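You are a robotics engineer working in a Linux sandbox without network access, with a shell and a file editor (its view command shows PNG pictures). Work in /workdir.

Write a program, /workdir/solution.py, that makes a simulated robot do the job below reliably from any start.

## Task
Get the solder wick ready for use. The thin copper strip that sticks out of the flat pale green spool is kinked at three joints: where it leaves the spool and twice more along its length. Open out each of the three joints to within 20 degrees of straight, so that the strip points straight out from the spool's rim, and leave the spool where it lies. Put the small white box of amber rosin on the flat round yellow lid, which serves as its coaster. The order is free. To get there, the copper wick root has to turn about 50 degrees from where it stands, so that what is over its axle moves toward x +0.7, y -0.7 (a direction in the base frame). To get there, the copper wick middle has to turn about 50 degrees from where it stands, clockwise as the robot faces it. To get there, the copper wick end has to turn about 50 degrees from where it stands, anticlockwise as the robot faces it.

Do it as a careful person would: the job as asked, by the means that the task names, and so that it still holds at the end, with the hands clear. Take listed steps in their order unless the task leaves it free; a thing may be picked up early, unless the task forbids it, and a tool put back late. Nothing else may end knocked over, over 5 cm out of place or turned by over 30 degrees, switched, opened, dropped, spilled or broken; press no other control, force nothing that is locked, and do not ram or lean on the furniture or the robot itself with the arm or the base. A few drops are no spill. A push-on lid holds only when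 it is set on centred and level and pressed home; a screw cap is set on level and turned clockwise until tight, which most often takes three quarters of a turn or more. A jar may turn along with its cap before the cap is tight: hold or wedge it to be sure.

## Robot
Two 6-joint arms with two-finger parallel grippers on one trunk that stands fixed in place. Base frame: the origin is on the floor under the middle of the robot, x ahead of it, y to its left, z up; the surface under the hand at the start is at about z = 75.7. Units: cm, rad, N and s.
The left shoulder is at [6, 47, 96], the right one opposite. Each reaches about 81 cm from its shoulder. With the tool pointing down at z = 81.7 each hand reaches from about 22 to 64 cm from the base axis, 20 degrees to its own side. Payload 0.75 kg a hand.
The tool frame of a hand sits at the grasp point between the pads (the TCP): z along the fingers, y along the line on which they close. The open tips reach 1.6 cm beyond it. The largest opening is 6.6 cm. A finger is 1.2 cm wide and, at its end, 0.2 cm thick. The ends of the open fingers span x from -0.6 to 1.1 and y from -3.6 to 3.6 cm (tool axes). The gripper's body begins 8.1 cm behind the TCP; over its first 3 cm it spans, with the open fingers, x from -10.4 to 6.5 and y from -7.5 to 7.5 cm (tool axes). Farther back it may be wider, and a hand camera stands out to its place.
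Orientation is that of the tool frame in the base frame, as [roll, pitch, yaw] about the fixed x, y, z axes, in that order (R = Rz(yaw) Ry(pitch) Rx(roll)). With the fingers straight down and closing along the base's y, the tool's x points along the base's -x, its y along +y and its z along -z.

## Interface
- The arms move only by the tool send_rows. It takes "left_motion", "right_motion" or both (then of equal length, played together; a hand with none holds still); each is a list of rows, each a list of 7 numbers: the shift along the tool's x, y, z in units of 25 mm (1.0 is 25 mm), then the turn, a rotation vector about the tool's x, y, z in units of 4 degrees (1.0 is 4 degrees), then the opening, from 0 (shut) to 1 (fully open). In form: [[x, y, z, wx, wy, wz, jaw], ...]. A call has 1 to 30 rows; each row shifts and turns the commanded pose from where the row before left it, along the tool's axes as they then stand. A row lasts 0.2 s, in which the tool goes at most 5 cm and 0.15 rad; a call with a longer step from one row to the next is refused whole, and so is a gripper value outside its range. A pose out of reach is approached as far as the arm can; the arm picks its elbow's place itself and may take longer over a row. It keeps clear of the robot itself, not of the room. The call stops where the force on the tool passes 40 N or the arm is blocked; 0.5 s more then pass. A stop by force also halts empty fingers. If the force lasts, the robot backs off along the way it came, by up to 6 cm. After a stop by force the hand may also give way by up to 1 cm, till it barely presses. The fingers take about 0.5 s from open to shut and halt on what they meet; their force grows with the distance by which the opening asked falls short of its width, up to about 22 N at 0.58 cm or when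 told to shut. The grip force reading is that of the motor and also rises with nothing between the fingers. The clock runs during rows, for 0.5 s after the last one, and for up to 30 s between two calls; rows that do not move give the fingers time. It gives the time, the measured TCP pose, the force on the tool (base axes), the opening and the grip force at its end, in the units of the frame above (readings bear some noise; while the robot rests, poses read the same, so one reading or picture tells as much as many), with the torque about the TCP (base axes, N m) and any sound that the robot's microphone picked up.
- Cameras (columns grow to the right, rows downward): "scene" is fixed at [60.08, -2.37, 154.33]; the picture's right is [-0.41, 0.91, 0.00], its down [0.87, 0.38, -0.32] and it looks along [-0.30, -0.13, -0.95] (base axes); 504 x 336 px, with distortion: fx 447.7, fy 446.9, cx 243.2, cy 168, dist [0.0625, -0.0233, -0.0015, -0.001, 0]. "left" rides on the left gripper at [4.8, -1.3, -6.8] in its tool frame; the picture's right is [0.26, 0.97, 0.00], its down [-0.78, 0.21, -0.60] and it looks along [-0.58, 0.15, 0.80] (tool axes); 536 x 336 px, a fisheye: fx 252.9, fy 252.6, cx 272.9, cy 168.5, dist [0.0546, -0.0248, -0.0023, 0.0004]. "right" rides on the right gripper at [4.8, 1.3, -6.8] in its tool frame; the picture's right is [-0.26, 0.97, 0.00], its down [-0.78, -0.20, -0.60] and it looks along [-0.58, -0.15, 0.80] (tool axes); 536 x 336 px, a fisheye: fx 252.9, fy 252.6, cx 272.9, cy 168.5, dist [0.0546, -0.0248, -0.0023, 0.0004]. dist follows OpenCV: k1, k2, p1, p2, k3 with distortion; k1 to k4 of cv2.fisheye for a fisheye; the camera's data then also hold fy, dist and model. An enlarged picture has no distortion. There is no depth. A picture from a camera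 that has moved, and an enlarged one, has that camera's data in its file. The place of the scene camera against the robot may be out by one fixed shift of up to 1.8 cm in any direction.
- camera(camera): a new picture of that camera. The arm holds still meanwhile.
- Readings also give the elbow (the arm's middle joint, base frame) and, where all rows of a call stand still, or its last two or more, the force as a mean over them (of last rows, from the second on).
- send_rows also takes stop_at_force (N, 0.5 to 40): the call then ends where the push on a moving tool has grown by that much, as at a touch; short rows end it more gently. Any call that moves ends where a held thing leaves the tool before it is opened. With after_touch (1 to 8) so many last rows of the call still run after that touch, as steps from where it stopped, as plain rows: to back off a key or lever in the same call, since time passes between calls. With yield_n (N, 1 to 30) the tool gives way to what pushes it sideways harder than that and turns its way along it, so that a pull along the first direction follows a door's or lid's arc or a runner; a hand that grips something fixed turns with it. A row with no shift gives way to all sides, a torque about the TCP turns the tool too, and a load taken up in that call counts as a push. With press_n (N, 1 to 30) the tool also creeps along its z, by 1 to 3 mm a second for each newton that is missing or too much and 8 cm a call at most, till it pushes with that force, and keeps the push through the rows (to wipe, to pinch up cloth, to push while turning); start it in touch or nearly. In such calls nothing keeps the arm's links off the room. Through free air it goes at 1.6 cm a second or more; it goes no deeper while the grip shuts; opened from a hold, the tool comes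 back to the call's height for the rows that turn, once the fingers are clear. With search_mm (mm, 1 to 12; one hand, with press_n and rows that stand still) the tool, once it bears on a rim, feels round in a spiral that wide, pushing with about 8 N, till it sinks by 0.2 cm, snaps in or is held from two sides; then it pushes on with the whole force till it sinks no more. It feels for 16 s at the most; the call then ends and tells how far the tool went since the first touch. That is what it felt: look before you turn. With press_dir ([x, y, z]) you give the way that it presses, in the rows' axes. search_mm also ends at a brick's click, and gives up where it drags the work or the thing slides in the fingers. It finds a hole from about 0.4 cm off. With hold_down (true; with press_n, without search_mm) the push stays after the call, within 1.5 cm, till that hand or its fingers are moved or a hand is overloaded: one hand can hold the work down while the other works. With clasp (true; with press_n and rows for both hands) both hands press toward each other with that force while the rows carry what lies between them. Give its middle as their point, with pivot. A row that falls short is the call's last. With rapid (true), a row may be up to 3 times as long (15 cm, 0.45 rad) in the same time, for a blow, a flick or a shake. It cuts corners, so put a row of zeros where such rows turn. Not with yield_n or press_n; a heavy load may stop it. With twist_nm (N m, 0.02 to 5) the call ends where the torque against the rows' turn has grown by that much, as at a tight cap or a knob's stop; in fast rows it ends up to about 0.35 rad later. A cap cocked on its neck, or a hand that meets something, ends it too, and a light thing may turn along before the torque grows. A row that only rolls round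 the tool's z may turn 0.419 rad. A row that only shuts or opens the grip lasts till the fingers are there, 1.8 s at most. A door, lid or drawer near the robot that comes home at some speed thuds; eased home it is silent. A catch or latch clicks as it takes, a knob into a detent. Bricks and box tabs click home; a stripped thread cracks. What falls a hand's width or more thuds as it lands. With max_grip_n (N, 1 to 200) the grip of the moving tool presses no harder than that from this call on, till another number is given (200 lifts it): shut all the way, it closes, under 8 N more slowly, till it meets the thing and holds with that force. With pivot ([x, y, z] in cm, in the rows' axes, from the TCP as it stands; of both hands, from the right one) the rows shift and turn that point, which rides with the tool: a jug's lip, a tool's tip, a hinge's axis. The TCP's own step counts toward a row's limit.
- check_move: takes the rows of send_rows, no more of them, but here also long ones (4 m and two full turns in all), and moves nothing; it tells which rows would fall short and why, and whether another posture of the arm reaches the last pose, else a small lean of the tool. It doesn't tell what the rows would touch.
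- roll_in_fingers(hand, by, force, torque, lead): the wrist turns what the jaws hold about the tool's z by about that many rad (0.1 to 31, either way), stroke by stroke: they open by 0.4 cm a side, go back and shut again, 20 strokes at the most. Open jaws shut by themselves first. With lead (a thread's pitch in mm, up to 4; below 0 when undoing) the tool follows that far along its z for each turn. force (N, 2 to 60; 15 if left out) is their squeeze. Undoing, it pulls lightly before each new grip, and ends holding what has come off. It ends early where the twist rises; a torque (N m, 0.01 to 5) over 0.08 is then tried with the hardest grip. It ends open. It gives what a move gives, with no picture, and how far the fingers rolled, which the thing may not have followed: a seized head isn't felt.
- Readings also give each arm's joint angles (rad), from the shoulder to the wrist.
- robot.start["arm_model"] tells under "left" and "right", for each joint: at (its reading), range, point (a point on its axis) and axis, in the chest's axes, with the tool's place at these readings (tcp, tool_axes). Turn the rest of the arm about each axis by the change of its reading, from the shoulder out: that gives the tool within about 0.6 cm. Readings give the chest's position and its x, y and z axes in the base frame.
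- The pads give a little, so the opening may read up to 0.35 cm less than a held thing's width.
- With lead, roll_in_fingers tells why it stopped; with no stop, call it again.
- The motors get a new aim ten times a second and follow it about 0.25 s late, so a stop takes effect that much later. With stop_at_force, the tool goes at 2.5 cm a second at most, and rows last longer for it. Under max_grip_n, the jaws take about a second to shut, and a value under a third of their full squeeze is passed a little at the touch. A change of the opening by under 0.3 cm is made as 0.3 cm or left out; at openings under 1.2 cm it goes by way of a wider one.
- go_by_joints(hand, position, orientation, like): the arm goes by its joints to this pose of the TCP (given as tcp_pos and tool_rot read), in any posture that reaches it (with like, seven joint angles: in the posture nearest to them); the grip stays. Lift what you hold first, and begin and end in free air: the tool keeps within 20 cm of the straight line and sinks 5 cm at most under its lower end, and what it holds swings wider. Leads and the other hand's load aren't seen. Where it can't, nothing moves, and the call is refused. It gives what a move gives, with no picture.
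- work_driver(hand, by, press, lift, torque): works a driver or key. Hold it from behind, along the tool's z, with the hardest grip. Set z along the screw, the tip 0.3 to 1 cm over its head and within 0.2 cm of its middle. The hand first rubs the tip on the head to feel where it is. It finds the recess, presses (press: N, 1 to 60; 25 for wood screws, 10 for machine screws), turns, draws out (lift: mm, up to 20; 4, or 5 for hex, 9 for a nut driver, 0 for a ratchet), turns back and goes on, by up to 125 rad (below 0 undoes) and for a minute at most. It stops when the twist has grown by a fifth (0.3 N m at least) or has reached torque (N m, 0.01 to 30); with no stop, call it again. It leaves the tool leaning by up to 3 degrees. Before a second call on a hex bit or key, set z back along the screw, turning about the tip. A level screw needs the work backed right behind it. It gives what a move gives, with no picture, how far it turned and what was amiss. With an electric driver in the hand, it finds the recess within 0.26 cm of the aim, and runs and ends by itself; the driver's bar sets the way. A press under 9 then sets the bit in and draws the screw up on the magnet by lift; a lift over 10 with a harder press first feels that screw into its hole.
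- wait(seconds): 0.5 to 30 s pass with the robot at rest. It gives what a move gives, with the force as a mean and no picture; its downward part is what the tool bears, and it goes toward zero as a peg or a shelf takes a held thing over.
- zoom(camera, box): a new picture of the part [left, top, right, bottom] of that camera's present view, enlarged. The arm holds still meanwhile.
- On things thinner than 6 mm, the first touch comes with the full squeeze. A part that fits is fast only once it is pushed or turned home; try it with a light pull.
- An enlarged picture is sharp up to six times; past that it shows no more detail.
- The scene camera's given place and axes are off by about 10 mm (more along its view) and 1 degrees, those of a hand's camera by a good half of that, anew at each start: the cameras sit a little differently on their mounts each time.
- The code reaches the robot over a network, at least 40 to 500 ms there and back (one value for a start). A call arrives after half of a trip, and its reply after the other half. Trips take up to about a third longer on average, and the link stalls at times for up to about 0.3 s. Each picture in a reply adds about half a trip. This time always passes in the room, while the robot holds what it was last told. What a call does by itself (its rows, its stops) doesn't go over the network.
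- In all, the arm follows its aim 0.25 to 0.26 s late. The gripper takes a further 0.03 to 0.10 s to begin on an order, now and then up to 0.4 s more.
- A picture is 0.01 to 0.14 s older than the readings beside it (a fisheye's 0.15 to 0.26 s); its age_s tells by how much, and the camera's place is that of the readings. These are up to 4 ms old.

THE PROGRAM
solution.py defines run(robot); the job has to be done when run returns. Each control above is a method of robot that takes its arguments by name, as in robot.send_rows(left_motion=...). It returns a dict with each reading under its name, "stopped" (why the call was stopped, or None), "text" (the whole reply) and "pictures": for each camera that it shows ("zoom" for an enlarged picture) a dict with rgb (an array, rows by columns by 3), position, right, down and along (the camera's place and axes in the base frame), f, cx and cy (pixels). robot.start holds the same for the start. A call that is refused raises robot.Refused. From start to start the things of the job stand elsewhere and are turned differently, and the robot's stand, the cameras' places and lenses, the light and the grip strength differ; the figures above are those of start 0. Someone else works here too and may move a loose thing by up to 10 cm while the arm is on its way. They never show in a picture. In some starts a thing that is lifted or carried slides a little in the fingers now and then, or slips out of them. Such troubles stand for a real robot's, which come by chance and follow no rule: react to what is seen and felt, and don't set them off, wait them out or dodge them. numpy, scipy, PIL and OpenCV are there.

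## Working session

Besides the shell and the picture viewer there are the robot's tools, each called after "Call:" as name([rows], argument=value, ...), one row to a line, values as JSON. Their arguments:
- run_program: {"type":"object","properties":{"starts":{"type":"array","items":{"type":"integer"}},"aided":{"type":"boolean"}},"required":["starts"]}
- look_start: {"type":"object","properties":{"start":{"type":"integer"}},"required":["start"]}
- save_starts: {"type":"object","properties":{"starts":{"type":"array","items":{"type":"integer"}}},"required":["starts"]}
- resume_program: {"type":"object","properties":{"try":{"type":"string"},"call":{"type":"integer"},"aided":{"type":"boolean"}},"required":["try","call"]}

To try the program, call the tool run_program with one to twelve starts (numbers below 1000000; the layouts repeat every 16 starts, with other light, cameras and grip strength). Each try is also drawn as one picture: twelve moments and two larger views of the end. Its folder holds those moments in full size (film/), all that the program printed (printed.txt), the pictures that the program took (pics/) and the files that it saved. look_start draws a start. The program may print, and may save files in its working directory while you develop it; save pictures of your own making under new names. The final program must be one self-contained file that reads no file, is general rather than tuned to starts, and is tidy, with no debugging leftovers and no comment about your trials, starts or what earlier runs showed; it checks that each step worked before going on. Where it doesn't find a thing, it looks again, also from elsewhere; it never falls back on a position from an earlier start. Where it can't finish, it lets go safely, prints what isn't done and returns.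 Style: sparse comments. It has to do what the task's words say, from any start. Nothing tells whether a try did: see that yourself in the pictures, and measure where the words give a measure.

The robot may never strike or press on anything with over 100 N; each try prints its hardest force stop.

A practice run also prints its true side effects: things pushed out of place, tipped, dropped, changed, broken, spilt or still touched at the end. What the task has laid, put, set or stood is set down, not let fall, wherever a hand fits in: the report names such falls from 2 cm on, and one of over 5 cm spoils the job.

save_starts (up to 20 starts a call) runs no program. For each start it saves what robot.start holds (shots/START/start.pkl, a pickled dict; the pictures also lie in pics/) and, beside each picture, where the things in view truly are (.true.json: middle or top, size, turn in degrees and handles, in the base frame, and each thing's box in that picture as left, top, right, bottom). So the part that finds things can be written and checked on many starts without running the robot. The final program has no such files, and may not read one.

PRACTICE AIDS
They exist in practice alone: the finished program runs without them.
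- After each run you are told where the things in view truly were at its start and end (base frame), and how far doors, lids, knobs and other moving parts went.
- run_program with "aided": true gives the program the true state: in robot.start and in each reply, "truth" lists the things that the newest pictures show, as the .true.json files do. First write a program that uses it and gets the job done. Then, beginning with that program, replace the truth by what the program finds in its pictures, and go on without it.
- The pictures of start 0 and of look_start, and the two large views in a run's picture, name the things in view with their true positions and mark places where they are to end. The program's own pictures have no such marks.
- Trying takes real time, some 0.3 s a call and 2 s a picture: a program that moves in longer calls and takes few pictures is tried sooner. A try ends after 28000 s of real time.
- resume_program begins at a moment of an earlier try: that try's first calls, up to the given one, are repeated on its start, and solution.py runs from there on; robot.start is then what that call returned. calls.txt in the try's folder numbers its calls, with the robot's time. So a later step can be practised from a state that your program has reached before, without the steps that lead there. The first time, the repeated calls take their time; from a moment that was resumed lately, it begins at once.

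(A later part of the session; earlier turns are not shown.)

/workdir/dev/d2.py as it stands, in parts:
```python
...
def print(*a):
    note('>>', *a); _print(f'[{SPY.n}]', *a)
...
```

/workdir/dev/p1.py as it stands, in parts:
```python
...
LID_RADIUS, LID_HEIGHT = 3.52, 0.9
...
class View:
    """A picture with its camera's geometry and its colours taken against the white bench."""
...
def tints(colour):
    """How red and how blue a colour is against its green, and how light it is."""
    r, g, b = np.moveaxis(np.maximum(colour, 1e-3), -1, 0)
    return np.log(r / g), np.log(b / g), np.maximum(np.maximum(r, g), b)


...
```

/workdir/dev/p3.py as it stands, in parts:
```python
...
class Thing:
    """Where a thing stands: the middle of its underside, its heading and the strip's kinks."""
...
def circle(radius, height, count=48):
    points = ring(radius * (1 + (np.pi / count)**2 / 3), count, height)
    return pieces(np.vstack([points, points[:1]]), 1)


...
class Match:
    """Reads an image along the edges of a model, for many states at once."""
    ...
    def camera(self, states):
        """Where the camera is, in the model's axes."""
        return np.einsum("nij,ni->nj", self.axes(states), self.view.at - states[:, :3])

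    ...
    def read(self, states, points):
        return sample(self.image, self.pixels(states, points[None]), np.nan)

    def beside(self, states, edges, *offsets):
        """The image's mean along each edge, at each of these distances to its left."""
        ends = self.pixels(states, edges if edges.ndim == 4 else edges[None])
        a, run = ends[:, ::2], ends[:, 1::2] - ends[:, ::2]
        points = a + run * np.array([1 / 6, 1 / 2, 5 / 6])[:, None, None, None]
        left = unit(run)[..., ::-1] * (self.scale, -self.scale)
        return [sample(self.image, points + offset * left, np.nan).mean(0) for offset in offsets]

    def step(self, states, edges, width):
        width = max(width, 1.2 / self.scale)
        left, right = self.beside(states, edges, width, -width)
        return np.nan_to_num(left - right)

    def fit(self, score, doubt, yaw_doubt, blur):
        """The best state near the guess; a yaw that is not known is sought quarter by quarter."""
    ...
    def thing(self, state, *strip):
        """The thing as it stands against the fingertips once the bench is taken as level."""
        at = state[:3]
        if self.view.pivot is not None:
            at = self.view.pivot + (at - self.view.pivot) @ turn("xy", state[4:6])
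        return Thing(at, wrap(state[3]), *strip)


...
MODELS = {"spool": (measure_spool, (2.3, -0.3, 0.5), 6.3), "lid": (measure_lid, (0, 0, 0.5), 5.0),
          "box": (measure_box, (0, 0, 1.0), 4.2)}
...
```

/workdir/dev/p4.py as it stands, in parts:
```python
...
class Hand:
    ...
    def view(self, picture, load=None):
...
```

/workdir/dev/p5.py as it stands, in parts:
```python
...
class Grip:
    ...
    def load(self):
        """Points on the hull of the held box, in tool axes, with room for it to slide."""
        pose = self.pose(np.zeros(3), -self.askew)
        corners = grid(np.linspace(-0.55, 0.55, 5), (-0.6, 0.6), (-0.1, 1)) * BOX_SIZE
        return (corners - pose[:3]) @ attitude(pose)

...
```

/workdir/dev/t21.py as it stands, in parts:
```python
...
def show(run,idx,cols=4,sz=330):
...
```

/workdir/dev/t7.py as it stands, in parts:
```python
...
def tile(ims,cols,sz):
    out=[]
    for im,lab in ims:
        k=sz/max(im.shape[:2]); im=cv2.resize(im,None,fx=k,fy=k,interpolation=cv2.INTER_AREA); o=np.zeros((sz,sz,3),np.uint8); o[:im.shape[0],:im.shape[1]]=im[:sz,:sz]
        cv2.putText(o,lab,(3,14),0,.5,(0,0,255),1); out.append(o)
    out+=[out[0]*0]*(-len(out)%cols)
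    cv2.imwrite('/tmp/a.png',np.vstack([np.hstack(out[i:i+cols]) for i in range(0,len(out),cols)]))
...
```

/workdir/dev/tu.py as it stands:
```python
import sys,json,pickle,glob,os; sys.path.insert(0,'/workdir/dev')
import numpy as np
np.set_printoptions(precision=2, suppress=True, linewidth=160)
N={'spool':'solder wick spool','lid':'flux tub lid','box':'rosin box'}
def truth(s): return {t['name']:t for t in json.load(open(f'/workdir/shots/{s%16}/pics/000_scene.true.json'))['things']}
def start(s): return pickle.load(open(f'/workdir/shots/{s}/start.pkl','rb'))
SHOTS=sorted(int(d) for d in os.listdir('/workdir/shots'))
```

View /tmp/m.png

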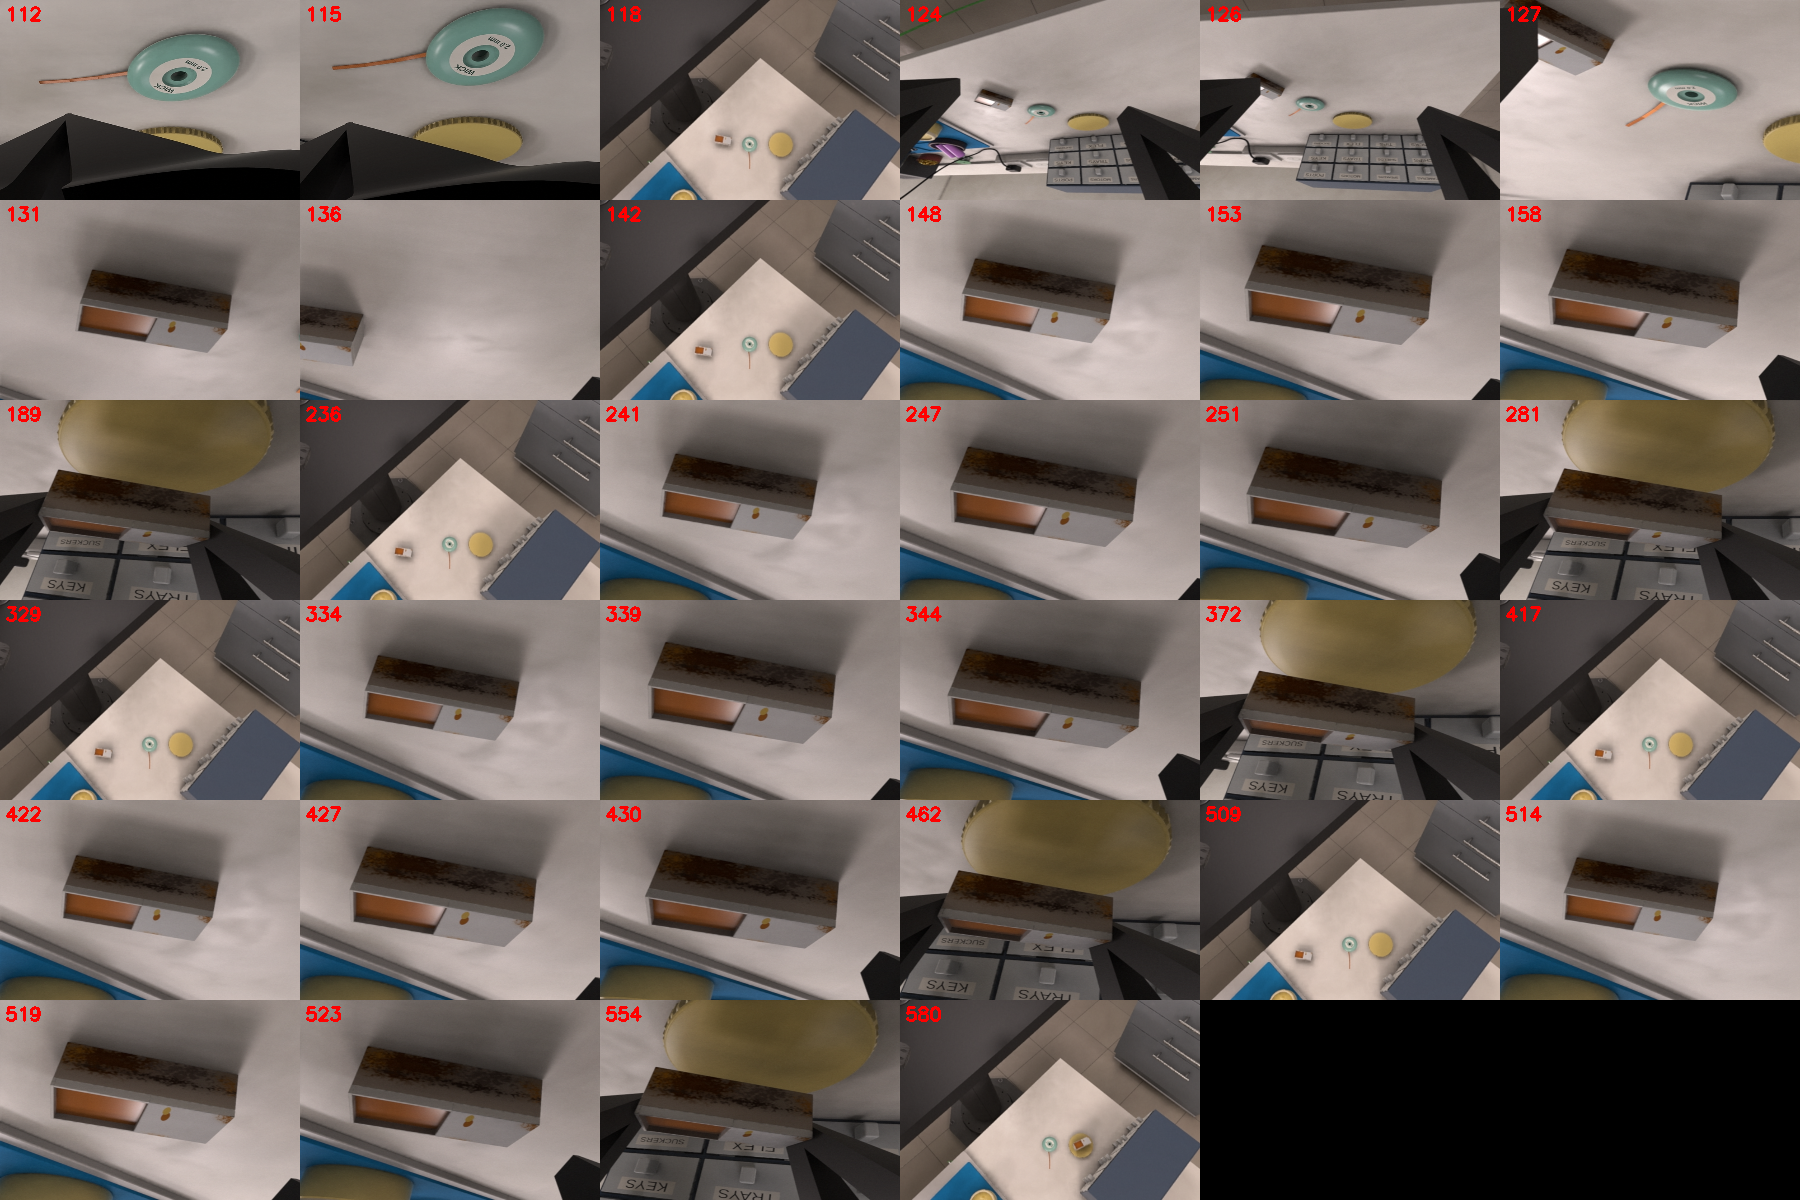

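```bash
cd /workdir/dev; cat d2.py; cat d3.py; cat t21.py; ./mk.sh p1.py p2.py p3.py p4.py p5.py p6.py d2.py
```

```text
# dev: logging only
import pickle
np.set_printoptions(precision=2, suppress=True, linewidth=160)
LOG, TRUTH, LINES, STEPS = [], {}, [], []
NAMES = {'spool': 'solder wick spool', 'lid': 'flux tub lid', 'box': 'rosin box'}


class Spy:
    def __init__(self, robot):
        self.r, self.start, self.Refused, self.n, self.clock, self.force = robot, robot.start, robot.Refused, 0, 0, None
    def __getattr__(self, n):
        f = getattr(self.r, n)
        def g(**k):
            r = f(**k); self.n += 1; self.clock = r.get('clock', self.clock)
            tr = r.get('truth') or []
            if isinstance(tr, dict): tr = tr.get('things', tr)
            for t in tr: TRUTH[t['name']] = t
            if n == 'send_rows':
                self.q = r[list(k)[0].split('_')[0] + '_joint angles']
                self.force = r[list(k)[0].split('_')[0] + '_contact_force']
                if r['stopped']: note('STOP', r['stopped'])
            if r.get('pictures'): self.last = list(r['pictures'].values())[0]
            return r
        return g


def note(*a):
    LINES.append(f'{SPY.n:3d} ' + ' '.join(f'{x:.2f}' if isinstance(x, (float, np.floating)) else str(x) for x in a))


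_sight = sight
def sight(look, name, guess, doubt, yaw_doubt):
    views = []
    def spy(*a):
        views.append(look(*a)); return views[0]
    r = _sight(spy, name, guess, doubt, yaw_doubt); v = views[0]
    LOG.append(dict(n=SPY.n, name=name, pic=SPY.last, at=v.at, pivot=v.pivot, hidden=np.packbits(v.hidden), guess=dict(guess.__dict__), doubt=doubt, yaw_doubt=yaw_doubt, result=r and dict(r.__dict__)))
    tk = [TRUTH.get('copper wick ' + n, {}).get('now') for n in ('root', 'middle', 'end')] if TRUTH and name == 'spool' and v.pivot is not None else ''
    if r is None: note('sight', len(LOG) - 1, name, 'scene' if v.pivot is None else 'hand', 'NONE')
    else: note('sight', len(LOG) - 1, name, *(['scene', r.at, round(r.yaw)] if v.pivot is None else ['hand', r.at - guess.at, round(wrap(r.yaw - guess.yaw))]), *([r.clarity, r.kinks.round(0), tk] if name == 'spool' and v.pivot is not None else []))
    return r


def traced(cls, name, say):
    f = getattr(cls, name)
    def g(self, *a, **k):
        r = f(self, *a, **k); note(name, *say(self, a, r)); return r
    setattr(cls, name, g)

traced(Hand, 'touch_down', lambda h, a, r: [h.pose[:3] - a[0][:3], 'lag', h.pose[2] - h.aim[2], 'F', SPY.force, 'w', h.width])
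traced(Hand, 'align', lambda h, a, r: [h.side, a[0], h.shift])
traced(Job, 'choose', lambda j, a, r: [r[0].side, *([r[1]] if len(r) == 2 else [r[1].width, r[1].across, r[1].askew, "tight" * int(r[1].tight), r[1].lean, r[2]])])
_move = Hand.move
def move(self, *p, **k):
    _move(self, *p, **k)
    STEPS.append((SPY.n, self.side, self.pose + [*self.shift, 0, 0, 0], self.aim + [*self.shift, 0, 0, 0], np.array(SPY.force), self.width, self.upper_arm + self.forearm - np.linalg.norm(self.pose[:3] - self.length * self.axes[:, 2] - self.shoulder), np.degrees(SPY.q), getattr(self, 'point', None)))
    self.point = None
    if k.get('rest') == 4: note('grasp', self.width, self.pose[:3] - self.goal[:3])
Hand.move = move
_glide = Hand.glide
def glide(self, pose, **k):
    self.goal = pose; _glide(self, pose, **k)
    if k.get('within') == 0.3: note('glide', self.pose[:3] - pose[:3])
Hand.glide = glide
_step = Hand.step_to
def step_to(self, pose):
    self.point = pose + [*self.shift, 0, 0, 0]; _step(self, pose)
Hand.step_to = step_to
_print = print
def print(*a):
    note('>>', *a); _print(f'[{SPY.n}]', *a)
_run = run
def run(robot):
    global SPY
    SPY = Spy(robot); del LOG[:], LINES[:], STEPS[:]
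    try:
        _run(SPY)
    finally:
        top = max(STEPS, key=lambda s: np.linalg.norm(s[4])); note('max force', top[0], top[4], 'spare', top[6]); pickle.dump(STEPS, open('steps.pkl', 'wb'))
        pickle.dump(LOG, open('log.pkl', 'wb')); open('trace.txt', 'w').write('\n'.join(LINES) + '\n')

_run2 = run
def run(robot):
    print_ = _print
    print_(sorted(robot.start.keys()))
    st = robot.start
    st.setdefault('pictures', {})
    for side in ('left', 'right'):
        if side not in st['pictures']: st['pictures'][side] = robot.camera(camera=side)['pictures'][side]
    if 'arm_model' not in st: st['arm_model'] = pickle.load(open('/workdir/shots/0/start.pkl', 'rb'))['arm_model']
    _run2(robot)
from t7 import *
def show(run,idx,cols=4,sz=330):
    L=pickle.load(open(f'/workdir/runs/{run}/log.pkl','rb')); ims=[]
    for i in idx:
        d=L[i]; v=View(d['pic']); v.at=d['at']; v.pivot=d['pivot']; v.hidden=np.unpackbits(d['hidden'])[:v.hidden.size].reshape(v.hidden.shape)
        g=Thing(**d['guess']); st={}
        old=Match.thing
        def thing(self,state,*a): st['s']=state; st['m']=self; return old(self,state,*a)
        Match.thing=thing
        r=MODELS[d['name']][0](v,g,d['doubt'],d['yaw_doubt']); Match.thing=old
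        im=v.rgb[:,:,::-1].copy(); im[v.hidden>0]=im[v.hidden>0]//2+np.uint8([60,0,0])
        E={'lid':np.vstack([circle(LID_RADIUS,.05),circle(LID_RADIUS-.05,.87)]),'spool':np.vstack([circle(r,.8) for r in LABEL_RADII]),
           'box':np.array([[a,b] for a in grid((-2.4,2.4),(-1,1),(0,2.2)) for b in grid((-2.4,2.4),(-1,1),(0,2.2)) if (a!=b).sum()==1])}[d['name']]
        m=Match(v,v.colour,g)
        for s,c in ((np.array([*g.at,g.yaw,0,0]),(0,200,0)),(st.get('s'),(255,0,255))):
            if s is None: continue
            for a,b in m.pixels(s[None],E[None])[0].reshape(-1,2,2): cv2.line(im,tuple((a*16).astype(int)),tuple((b*16).astype(int)),c,1,cv2.LINE_AA,4)
        print(i,d['n'],d['name'],'cam',v.at,'piv',v.pivot,'state',None if 's' not in st else st['s'][:6]-[*g.at,g.yaw,0,0],'res',None if r is None else r.at-g.at)
        ims.append((im,f"{i} {d['n']}"))
    tile(ims,cols,sz)
if __name__=='__main__': show(sys.argv[1],eval(sys.argv[2]))
1254 /workdir/solution.py
```

Call:
run_program(starts=[179])

```text
start 179: the program ran to its end; ended at 291 s after 168 calls; force stops 0; side effects: none; picture: runs/034_start179/film.png
truly, at the start (base frame, cm): rosin box middle [40.9, -5.8, 76.1], turned -147.0 degrees; flux tub lid middle [54.1, 5.0, 75.4], turned -90.0 degrees; ring light switch middle [47.9, -36.2, 102.3], turned to 44.0 degrees (shut 0.0, open 44.0); microscope head middle [41.2, -40.0, 104.8], slid to -0.0 (shut -2.0, open 2.0); zoom knob middle [37.2, -42.3, 99.7], turned to 0.0 degrees (shut 0.0, open 270.0); flux paste tub middle [45.4, -25.1, 77.8], turned -159.0 degrees; ring light thumbscrew middle [38.8, -44.3, 97.1], turned to -0.0 degrees (shut 0.0, open 360.0); dust blower middle [41.8, -34.7, 78.8]; battery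 cell pack middle [58.0, -29.4, 78.2], turned -90.0 degrees; solder wick spool middle [47.0, -1.0, 75.4], turned -90.0 degrees; heat tape roll middle [56.9, -29.5, 77.0], turned -90.0 degrees; focus knob middle [51.1, -47.6, 96.5], turned to -0.2 degrees (shut -300.0, open 300.0); microscope cord middle [63.3, -31.9, 85.1]; grey chip middle [44.6, -44.2, 76.1], turned -94.0 degrees; green chip middle [45.8, -45.6, 76.1], turned -94.0 degrees; solder paste jar middle [41.6, -48.0, 77.5], turned 10.0 degrees
truly, at the end (base frame, cm): rosin box middle [54.0, 4.9, 77.0], turned -97.0 degrees; flux tub lid middle [54.0, 5.1, 75.4], turned -90.0 degrees; zoom knob middle [37.2, -42.3, 99.7], turned to 0.0 degrees (shut 0.0, open 270.0); microscope head middle [41.2, -40.0, 104.8], slid to -0.0 (shut -2.0, open 2.0); ring light thumbscrew middle [38.8, -44.3, 97.1], turned to -0.0 degrees (shut 0.0, open 360.0); dust blower middle [41.8, -34.7, 78.8]; flux paste tub middle [45.4, -25.1, 77.8], turned -159.0 degrees
truly, parts that move: ring light switch turns from 0 (shut) to 44 (open) degrees: 44 at the start, 44 to 44 on the way, 44 at the end; microscope head slides from -20 (shut) to 20 (open) mm: -0 at the start, -0 to -0 on the way, -0 at the end; zoom knob turns from 0 (shut) to 270 (open) degrees: 0 at the start, 0 to 0 on the way, 0 at the end; ring light thumbscrew turns from 0 (shut) to 360 (open) degrees: -0 at the start, -0 to -0 on the way, -0 at the end; focus knob turns from -300 (shut) to 300 (open) degrees: -0.2 at the start, -0.2 to -0.2 on the way, -0.2 at the end; speakers drawer slides from 0 (shut) to 95 (open) mm: 0 at the start, 0 to 0 on the way, 0 at the end; motors drawer slides from 0 (shut) to 95 (open) mm: 0 at the start, 0 to 0 on the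 way, 0 at the end; cameras drawer slides from 0 (shut) to 95 (open) mm: 0 at the start, 0 to 0 on the way, 0 at the end
[168] The strip is straight and the box stands on the lid.
```

```bash
cd /workdir; grep -n camera runs/033_start179/calls.txt; cd dev; ./mk.sh p1.py p2.py p3.py p4.py p5.py p6.py d2.py d3.py
```

```text
3:3 7.9 s camera
95:95 157.2 s camera
116:116 207.6 s camera
201:201 350.5 s camera
288:288 496.8 s camera
372:372 638.5 s camera
460:460 787.2 s camera
529:529 908.0 s camera
1265 /workdir/solution.py
```

Call:
resume_program(try="033_start179", call=200)

```text
start 179: the program ran to its end; ended at 838 s after 279 calls; force stops 0; side effects: none; picture: runs/035_start179/film.png
truly, at the start (base frame, cm): rosin box middle [40.9, -5.8, 76.1], turned -147.0 degrees; flux tub lid middle [54.1, 5.0, 75.4], turned -90.0 degrees; ring light switch middle [47.9, -36.2, 102.3], turned to 44.0 degrees (shut 0.0, open 44.0); microscope head middle [41.2, -40.0, 104.8], slid to -0.0 (shut -2.0, open 2.0); zoom knob middle [37.2, -42.3, 99.7], turned to 0.0 degrees (shut 0.0, open 270.0); flux paste tub middle [45.4, -25.1, 77.8], turned -159.0 degrees; ring light thumbscrew middle [38.8, -44.3, 97.1], turned to -0.0 degrees (shut 0.0, open 360.0); dust blower middle [41.8, -34.7, 78.8]; battery cell pack middle [58.0, -29.4, 78.2], turned -90.0 degrees; solder wick spool middle [47.0, -1.0, 75.4], turned -90.0 degrees; heat tape roll middle [56.9, -29.5, 77.0], turned -90.0 degrees; focus knob middle [51.1, -47.6, 96.5], turned to -0.2 degrees (shut -300.0, open 300.0); microscope cord middle [63.3, -31.9, 85.1]; grey chip middle [44.6, -44.2, 76.1], turned -94.0 degrees; green chip middle [45.8, -45.6, 76.1], turned -94.0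 degrees; solder paste jar middle [41.6, -48.0, 77.5], turned 10.0 degrees
truly, at the end (base frame, cm): copper wick middle middle [50.3, -4.6, 75.1], turned to 4.4 degrees (shut -60.0, open 60.0); rosin box middle [54.3, 4.8, 77.0], turned -113.0 degrees; flux tub lid middle [54.2, 4.7, 75.4], turned -90.0 degrees; zoom knob middle [37.2, -42.3, 99.7], turned to 0.0 degrees (shut 0.0, open 270.0); microscope head middle [41.2, -40.0, 104.8], slid to -0.0 (shut -2.0, open 2.0); ring light thumbscrew middle [38.8, -44.3, 97.1], turned to -0.0 degrees (shut 0.0, open 360.0); dust blower middle [41.8, -34.7, 78.8]; flux paste tub middle [45.4, -25.1, 77.8], turned -159.0 degrees; ring light switch middle [47.9, -36.2, 102.3], turned to 44.0 degrees (shut 0.0, open 44.0)
truly, parts that move: ring light switch turns from 0 (shut) to 44 (open) degrees: 44 at the start, 44 to 44 on the way, 44 at the end; microscope head slides from -20 (shut) to 20 (open) mm: -0 at the start, -0 to -0 on the way, -0 at the end; zoom knob turns from 0 (shut) to 270 (open) degrees: 0 at the start, 0 to 0 on the way, 0 at the end; ring light thumbscrew turns from 0 (shut) to 360 (open) degrees: -0 at the start, -0 to -0 on the way, -0 at the end; focus knob turns from -300 (shut) to 300 (open) degrees: -0.2 at the start, -0.2 to -0.2 on the way, -0.2 at the end; speakers drawer slides from 0 (shut) to 95 (open) mm: 0 at the start, 0 to 0 on the way, 0 at the end; motors drawer slides from 0 (shut) to 95 (open) mm: 0 at the start, 0 to 0 on the way, 0 at the end; cameras drawer slides from 0 (shut) to 95 (open) mm: 0 at the start, 0 to 0 on the way, 0 at the end
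['arm_model', 'chest axes', 'chest position', 'clock', "left joints allow a turn about the tool's z of", 'left_contact_force', 'left_elbow', 'left_grip_width', 'left_gripper_force', 'left_joint angles', 'left_tcp_pos', 'left_tool_rot', 'left_torque', 'pictures', 'right_contact_force', 'right_elbow', 'right_grip_width', 'right_gripper_force', 'right_joint angles', 'right_tcp_pos', 'right_tool_rot', 'right_torque', 'stopped', 'text']
[113] Looking again: the lid is no longer where it was
[200] Looking again: the lid is no longer where it was
[277] The strip is straight and the box stands on the lid.
```

```bash
cd /workdir/dev; grep -E "lid hand|choose|align" ../runs/035_start179/trace.txt; python3 - <<'E'
import pickle,subprocess
L=pickle.load(open('/workdir/runs/035_start179/log.pkl','rb'))
idx=[i for i,d in enumerate(L) if d['name']=='lid' and d['pivot'] is not None]
print(idx)
open('/tmp/idx','w').write(str(idx))
E
cat t7.py; python3 - <<'E'
import t21
from t21 import *
idx=eval(open('/tmp/idx').read())
# show the fit even when rejected
import t7
src=open('p3.py').read()
old=MODELS['lid']
def ml(view, guess, doubt, _):
    match = Match(view, np.clip(tints(view.colour)[1] / -0.5, 0, 1), guess)
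    foot, top = circle(LID_RADIUS, 0.05), circle(LID_RADIUS - 0.05, LID_HEIGHT - 0.03)
    def outline(states):
        near = match.camera(states) @ foot.mean(1).T > LID_RADIUS**2
        return np.where(near[..., None, None], foot, top)
    best = match.fit(lambda states, width: match.step(states, outline(states), width).mean(1), doubt, 0, 0.5)
    steps = np.subtract(*match.beside(best, outline(best), 0.2, -0.2))
    print(steps.round(2))
    return match.thing(best[0])
MODELS['lid']=(ml,)+old[1:]
show('035_start179',idx,3,560)
E
```

```text
 13 align right [0.53 2.19 0.45] [0.53 2.19 0.45]
 14 choose right [ 90.  10. -12.]
 16 align right [ 0.16 -0.01 -0.03] [0.69 2.18 0.42]
 36 align left [0.28 1.35 0.3 ] [0.28 1.35 0.3 ]
 37 choose left 4.80 90.00 0.00  36 [53.4   2.97 75.9 ]
 39 align left [ 0.35 -0.28  0.25] [0.63 1.08 0.55]
 75 sight 13 lid hand NONE
121 choose left 4.80 90.00 0.00  36 [53.39  2.96 75.9 ]
123 align left [-0.06  0.   -0.07] [0.57 1.08 0.48]
159 sight 20 lid hand NONE
208 choose left 4.80 90.00 0.00  36 [53.39  2.96 75.9 ]
210 align left [ 0.02  0.02 -0.11] [0.59 1.1  0.37]
249 sight 27 lid hand [0.31 0.82 0.13] 0
[13, 20, 27]
from tu import *
import time
exec(''.join(open(f'/workdir/dev/p{i}.py').read() for i in (1,2,3,4,5)))
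def tthing(d,name):
    T=d['truth']; t=T[N[name]]; at=[*t['centre'][:2],t['foot_top_z'][0]]
    if name=='spool': return Thing(at,t['yaw']+45,[T.get('copper wick '+n,{'now':x})['now'] for n,x in (('root',50),('middle',-50),('end',50))])
    return Thing(at,t['yaw'])
def getview(d):
    if 'side' not in d: return View(d['pic'])
    h=Hand.__new__(Hand); h.pose,h.axes,h.camera_offset,h.width=d['pose'],d['axes'],d['offset'],d['width']
    load=None
    if d['name']=='lid' and d['width']>1:
        b=tthing(d,'box'); w=d['width']; L=2.4 if w<3 else 1.0
        P=grid((-L-.5,L+.5),(-w/2-.2,w/2+.2),(-1.45-.4,1.1))@turn('z',d['pose'][3]).T-0.7*d['axes'][:,2]
        load=P@d['axes']
    return h.view(d['pic'],load)
def draw(v,m,name):
    im=v.rgb[:,:,::-1].copy(); im[v.hidden>0]=im[v.hidden>0]//2+np.uint8([60,0,0]); s=m.state[None]
    E={'lid':lambda:np.vstack([circle(LID_RADIUS,.05),circle(LID_RADIUS-.05,.87)]),'box':lambda:m.edges,'spool':lambda:np.vstack([circle(r,.8) for r in LABEL_RADII]+[pieces(strip_joints(np.diff(m.state[6:],prepend=0)),1)])}[name]()
    P=m.pixels(s,E[None])[0].reshape(-1,2,2)
    for a,b in P: cv2.line(im,tuple((a*16).astype(int)),tuple((b*16).astype(int)),(255,0,255),1,cv2.LINE_AA,4)
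    if name=='spool':
        for a in P[-3:].reshape(-1,2): cv2.circle(im,tuple(a.astype(int)),3,(255,255,0),1)
    return im
def tile(ims,cols,sz):
    out=[]
    for im,lab in ims:
        k=sz/max(im.shape[:2]); im=cv2.resize(im,None,fx=k,fy=k,interpolation=cv2.INTER_AREA); o=np.zeros((sz,sz,3),np.uint8); o[:im.shape[0],:im.shape[1]]=im[:sz,:sz]
        cv2.putText(o,lab,(3,14),0,.5,(0,0,255),1); out.append(o)
    out+=[out[0]*0]*(-len(out)%cols)
    cv2.imwrite('/tmp/a.png',np.vstack([np.hstack(out[i:i+cols]) for i in range(0,len(out),cols)]))
RUNS=['010_start0','010_start3']+[f'013_start{s}' for s in (2,8,12,13,15,26)]
if __name__=='__main__':
  name=sys.argv[1]; kinds=sys.argv[2].split(','); ims=[]
  for r in (RUNS if len(sys.argv)<4 else [RUNS[int(k)] for k in sys.argv[3].split(',')]):
    L=pickle.load(open(f'/workdir/runs/{r}/log.pkl','rb'))
    for i,d in enumerate(L):
        if d['name']!=name or d['kind'] not in kinds: continue
        v=getview(d); g=tthing(d,name); t=time.time(); sc='side' not in d
        th,m={'lid':lambda:measure_lid(v,g,1.3),'box':lambda:measure_box(v,g,1.3,60 if sc else 5),'spool':lambda:measure_spool(v,g,1.3,60 if sc else 5)}[name]()
        print(r[9:],i,d['kind'][:5],th.at-g.at,'tilt',m.state[4:6].round(1),'q %.2f'%m.quality,*(['yaw %.1f'%wrap(th.yaw-g.yaw)] if name!='lid' else []),*(['%.2f'%m.strip,(th.kinks-g.kinks).round(0)] if name=='spool' else []),*(['%.1fs'%(time.time()-t)] if not ims else []))
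        ims.append((draw(v,m,name),f"{r[9:]} {i} {d['kind']}"))
  tile(ims[:24],6 if len(ims)>12 else 4,290 if len(ims)>12 else 420)
[[  nan   nan   nan   nan   nan  0.73  0.72  0.74  0.74  0.73  0.72  0.68  0.65  0.62  0.61  0.59   nan   nan   nan   nan   nan   nan   nan   nan   nan   nan
    nan   nan -0.04 -0.07  0.03  0.11  0.13  0.13   nan   nan   nan   nan   nan   nan   nan   nan   nan   nan   nan   nan   nan   nan]]
13 75 lid cam [47.25  5.5  82.21] piv [53.68  2.78 78.78] state [ 0.76  0.91 -0.66  0.   -0.32 -2.44] res [ 0.57  0.94 -0.67]
[[ nan  nan  nan  nan 0.71 0.73 0.73 0.74 0.73 0.73 0.73 0.72 0.68 0.63 0.62 0.64  nan  nan  nan  nan  nan  nan  nan  nan  nan  nan  nan  nan 0.09 0.12 0.14
  0.12 0.13 0.12 0.09  nan  nan  nan  nan  nan  nan  nan  nan  nan  nan  nan  nan  nan]]
20 159 lid cam [47.24  5.33 82.33] piv [53.74  2.57 78.97] state [ 1.15  1.03 -0.92  0.   -0.6  -2.96] res [ 0.9   1.08 -0.94]
[[ nan  nan  nan  nan  nan  nan  nan 0.87 0.87 0.87 0.86 0.82 0.81 0.77 0.73 0.74 0.71 0.65  nan  nan  nan  nan  nan  nan  nan  nan  nan  nan  nan 0.64 0.68
  0.21 0.17 0.2   nan  nan  nan  nan  nan  nan  nan  nan  nan  nan  nan  nan  nan  nan]]
27 249 lid cam [46.94  4.73 82.12] piv [53.7   2.84 78.74] state [ 0.16  0.73  0.11  0.   -1.32  2.23] res [0.31 0.82 0.13]
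```

View /tmp/a.png

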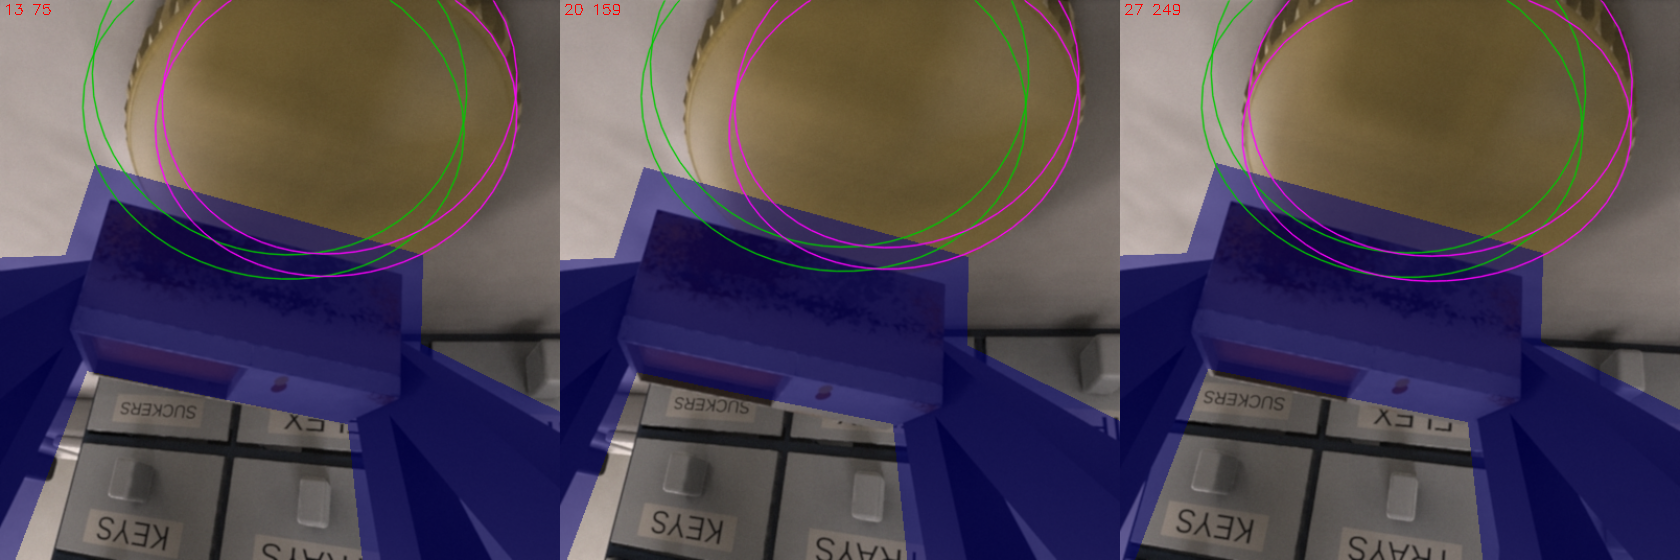

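```bash
cd /workdir/dev; ls ../runs/*/log.pkl | wc -l; cat > t40.py <<'E'
from t7 import *
import glob
def load():
    out=[]
    for f in sorted(glob.glob('/workdir/runs/0[23]*/log.pkl')):
        try: L=pickle.load(open(f,'rb'))
        except Exception: continue
        for i,d in enumerate(L):
            if d.get('name')=='lid' and 'hidden' in d and 'doubt' in d:
                out.append((f.split('/')[-2],i,d))
    return out
def view(d):
    v=View(d['pic']); v.at=d['at']; v.pivot=d['pivot']; v.hidden=np.unpackbits(d['hidden'])[:v.hidden.size].reshape(v.hidden.shape); return v
if __name__=='__main__':
    A=load(); H=[a for a in A if a[2]['pivot'] is not None]
    print(len(A),len(H),[(r,i) for r,i,d in H if d['result'] is None])
    ims=[]
    for r,i,d in H[-3:]+H[:-3:max(1,len(H)//21)][:21]:
        v=view(d); b=np.clip(tints(v.colour)[1]/-0.5,0,1); im=cv2.applyColorMap((b*255).astype(np.uint8),cv2.COLORMAP_JET); im[v.hidden>0]=0
        ims.append((im,r[-3:]))
    tile(ims,8,210)
E
python3 t40.py
```

```text
91
334 55 [('029_start152', 27), ('035_start179', 13), ('035_start179', 20)]
```

View /tmp/a.png

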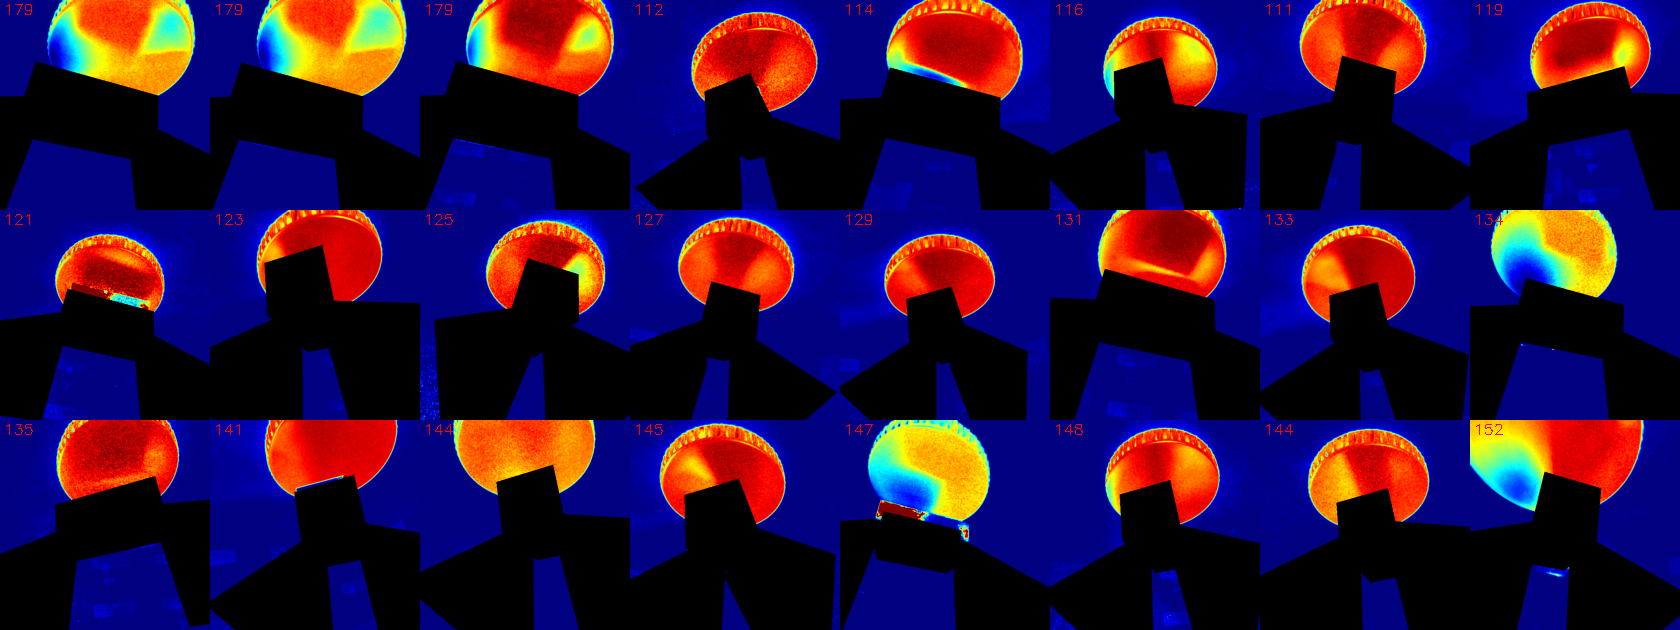

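```bash
cd /workdir/dev; cat > t41.py <<'E'
from t40 import *
def ml(view, guess, doubt, f):
    match = Match(view, f(-tints(view.colour)[1]), guess)
    foot, top = circle(LID_RADIUS, 0.05), circle(LID_RADIUS - 0.05, LID_HEIGHT - 0.03)
    def outline(states):
        near = match.camera(states) @ foot.mean(1).T > LID_RADIUS**2
        return np.where(near[..., None, None], foot, top)
    best = match.fit(lambda states, width: match.step(states, outline(states), width).mean(1), doubt, 0, 0.5)
    steps = np.subtract(*match.beside(best, outline(best), 0.2, -0.2))
    steps = steps[np.isfinite(steps)]
    return match.thing(best[0]).at, len(steps), np.mean(steps > 0.25), (steps>0.25).sum(), best, match
F={'old':lambda y:np.clip(y/0.5,0,1),'c25':lambda y:np.clip(y/0.25,0,1),'t':lambda y:np.tanh(np.clip(y/0.25,0,None)),'c30':lambda y:np.clip(y/0.3,0,1)}
if __name__=='__main__':
    A=load(); H=[a for a in A if a[2]['pivot'] is not None]; S=[a for a in A if a[2]['pivot'] is None][::5]
    R={}
    for nm,B in (('hand',H),('scene',S)):
        for r,i,d in B:
            v=view(d); g=Thing(**d['guess'])
            R[nm,r,i]={k:ml(v,g,d['doubt'],f)[:4] for k,f in F.items()}
        for k in F:
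            dd=np.array([x[k][0]-x['old'][0] for key,x in R.items() if key[0]==nm]); fr=np.array([x[k][2] for key,x in R.items() if key[0]==nm]); n=np.array([x[k][3] for key,x in R.items() if key[0]==nm])
            print(nm,k,'mean',dd.mean(0).round(2),'max',np.abs(dd).max(0).round(2),'frac',np.sort(fr)[:7].round(2),'n',np.sort(n)[:7])
    for key,x in R.items():
        if max(np.linalg.norm(x[k][0]-x['old'][0]) for k in F)>0.35 or x['old'][2]<0.8: print(key,{k:((x[k][0]-x['old'][0]).round(2),x[k][1],round(x[k][2],2)) for k in F})
E
time python3 t41.py
```

```text
hand old mean [0. 0. 0.] max [0. 0. 0.] frac [0.48 0.63 0.65 0.8  0.81 0.82 0.86] n [10 11 11 12 13 14 14]
hand c25 mean [-0.05  0.01  0.05] max [1.18 0.27 1.53] frac [0.76 0.79 0.86 0.89 0.9  0.92 1.  ] n [11 13 14 14 15 15 16]
hand t mean [-0.07 -0.01  0.07] max [1.14 0.24 1.51] frac [0.63 0.81 0.86 0.9  0.95 0.96 1.  ] n [11 12 13 14 14 15 15]
hand c30 mean [-0.02  0.01 -0.01] max [0.62 0.36 1.62] frac [0.5  0.62 0.63 0.86 0.87 0.91 0.96] n [10 11 12 13 14 14 15]
scene old mean [0. 0. 0.] max [0. 0. 0.] frac [0.9  0.9  0.9  0.92 0.92 0.92 0.92] n [43 43 43 44 44 44 44]
scene c25 mean [-0.02 -0.    0.  ] max [0.23 0.26 0.  ] frac [0.65 0.65 0.65 0.67 0.67 0.67 0.69] n [31 31 31 32 32 32 33]
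scene t mean [-0.02  0.    0.  ] max [0.24 0.19 0.  ] frac [0.67 0.67 0.67 0.67 0.69 0.69 0.69] n [32 32 32 32 33 33 33]
scene c30 mean [-0.01 -0.01  0.  ] max [0.26 0.18 0.  ] frac [0.69 0.71 0.71 0.71 0.71 0.71 0.75] n [33 34 34 34 34 34 36]
('hand', '029_start152', 27) {'old': (array([0., 0., 0.]), 21, np.float64(0.48)), 'c25': (array([-1.18, -0.18,  1.53]), 17, np.float64(1.0)), 't': (array([-1.14, -0.22,  1.51]), 17, np.float64(1.0)), 'c30': (array([-0.41,  0.16,  0.28]), 20, np.float64(0.5))}
('hand', '030_start152', 40) {'old': (array([0., 0., 0.]), 14, np.float64(1.0)), 'c25': (array([ 0.58,  0.27, -0.24]), 14, np.float64(1.0)), 't': (array([0.04, 0.01, 0.04]), 14, np.float64(1.0)), 'c30': (array([-0.05, -0.16,  0.01]), 14, np.float64(1.0))}
('hand', '030_start156', 26) {'old': (array([0., 0., 0.]), 11, np.float64(1.0)), 'c25': (array([ 0.29,  0.07, -0.47]), 11, np.float64(1.0)), 't': (array([ 0.01,  0.01, -0.07]), 11, np.float64(1.0)), 'c30': (array([ 0.33,  0.06, -0.49]), 11, np.float64(1.0))}
('hand', '035_start179', 13) {'old': (array([0., 0., 0.]), 17, np.float64(0.65)), 'c25': (array([-0.02,  0.03, -0.01]), 17, np.float64(0.76)), 't': (array([-0.14, -0.24,  0.61]), 16, np.float64(0.81)), 'c30': (array([ 0.62,  0.36, -1.62]), 21, np.float64(0.62))}
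('hand', '035_start179', 20) {'old': (array([0., 0., 0.]), 19, np.float64(0.63)), 'c25': (array([-0.18,  0.19,  0.34]), 19, np.float64(0.79)), 't': (array([-0.01, -0.2 , -0.18]), 19, np.float64(0.63)), 'c30': (array([-0.03, -0.19, -0.19]), 19, np.float64(0.63))}
real	3m27.980s
user	3m25.950s
sys	0m3.390s
```

```bash
cd /workdir; cat > dev/sheet.py <<'E'
import cv2,numpy as np,glob,json,sys
d='/workdir/runs/'+sys.argv[1]; lo=int(sys.argv[2]); hi=int(sys.argv[3]) if len(sys.argv)>3 else 9999
ims=[]
for p in sorted(glob.glob(d+'/pics/*.png')):
    n=int(p.split('/')[-1][:3])
    if not lo<=n<=hi: continue
    m=json.load(open(p[:-4]+'.json'))
    if 'zoom' in p and m['position'][2]>120: continue
    im=cv2.resize(cv2.imread(p),(360,240)); cv2.putText(im,str(n),(5,20),0,0.6,(0,0,255),2); ims.append(im)
while len(ims)%5: ims.append(0*ims[0])
cv2.imwrite('/tmp/m.png',np.vstack([np.hstack(ims[i:i+5]) for i in range(0,len(ims),5)]))
E
python3 dev/sheet.py 033_start180 95
```

```text
(no output)
```

View /tmp/m.png

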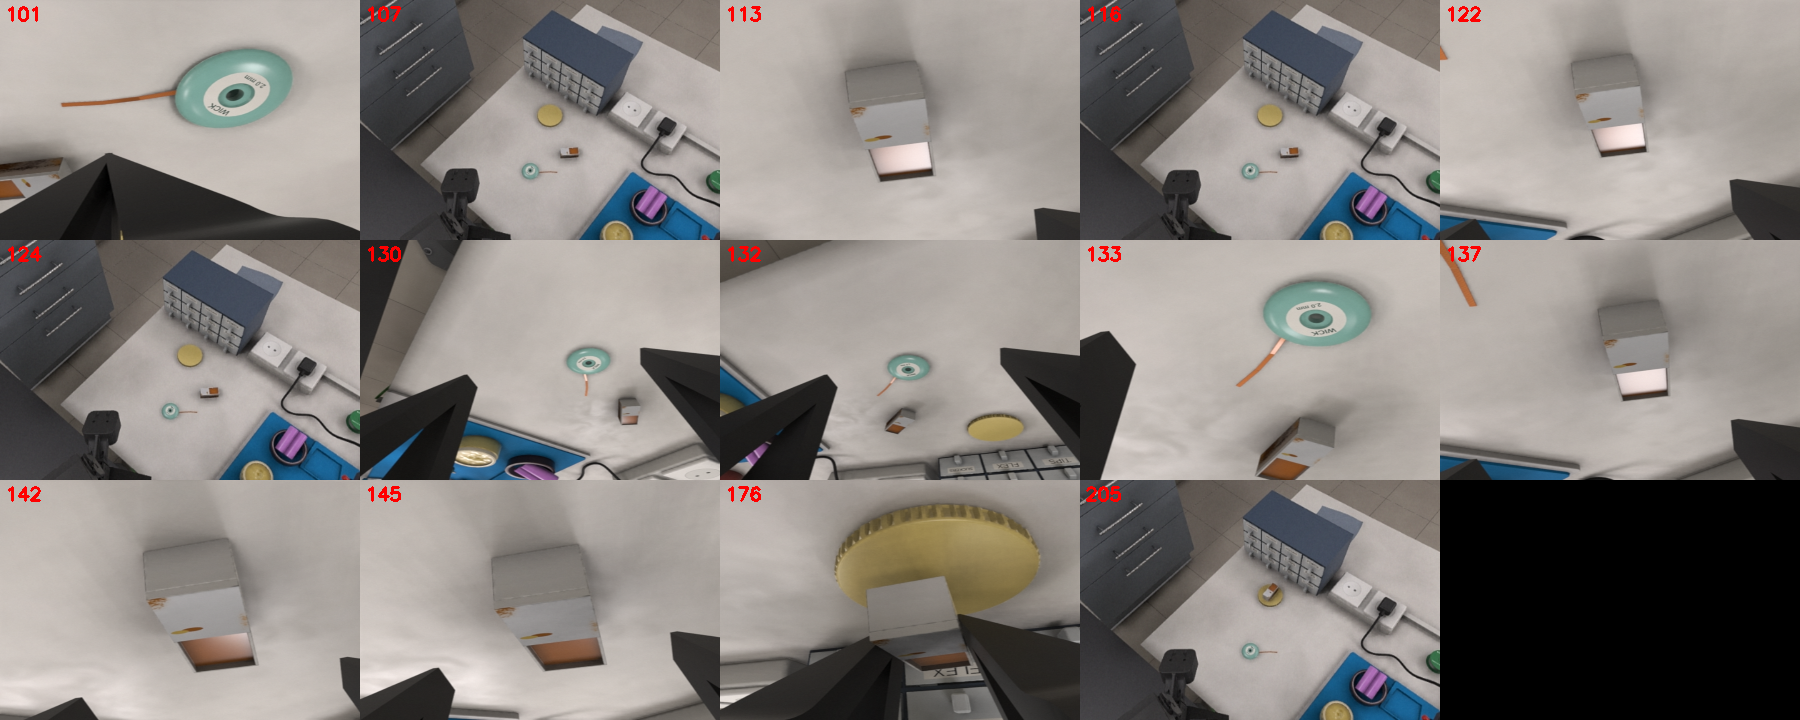

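```bash
cd /workdir; grep -n camera runs/033_start180/calls.txt
```

```text
3:3 8.2 s camera
89:89 119.0 s camera
96:96 146.5 s camera
103:103 173.2 s camera
177:177 291.1 s camera
```

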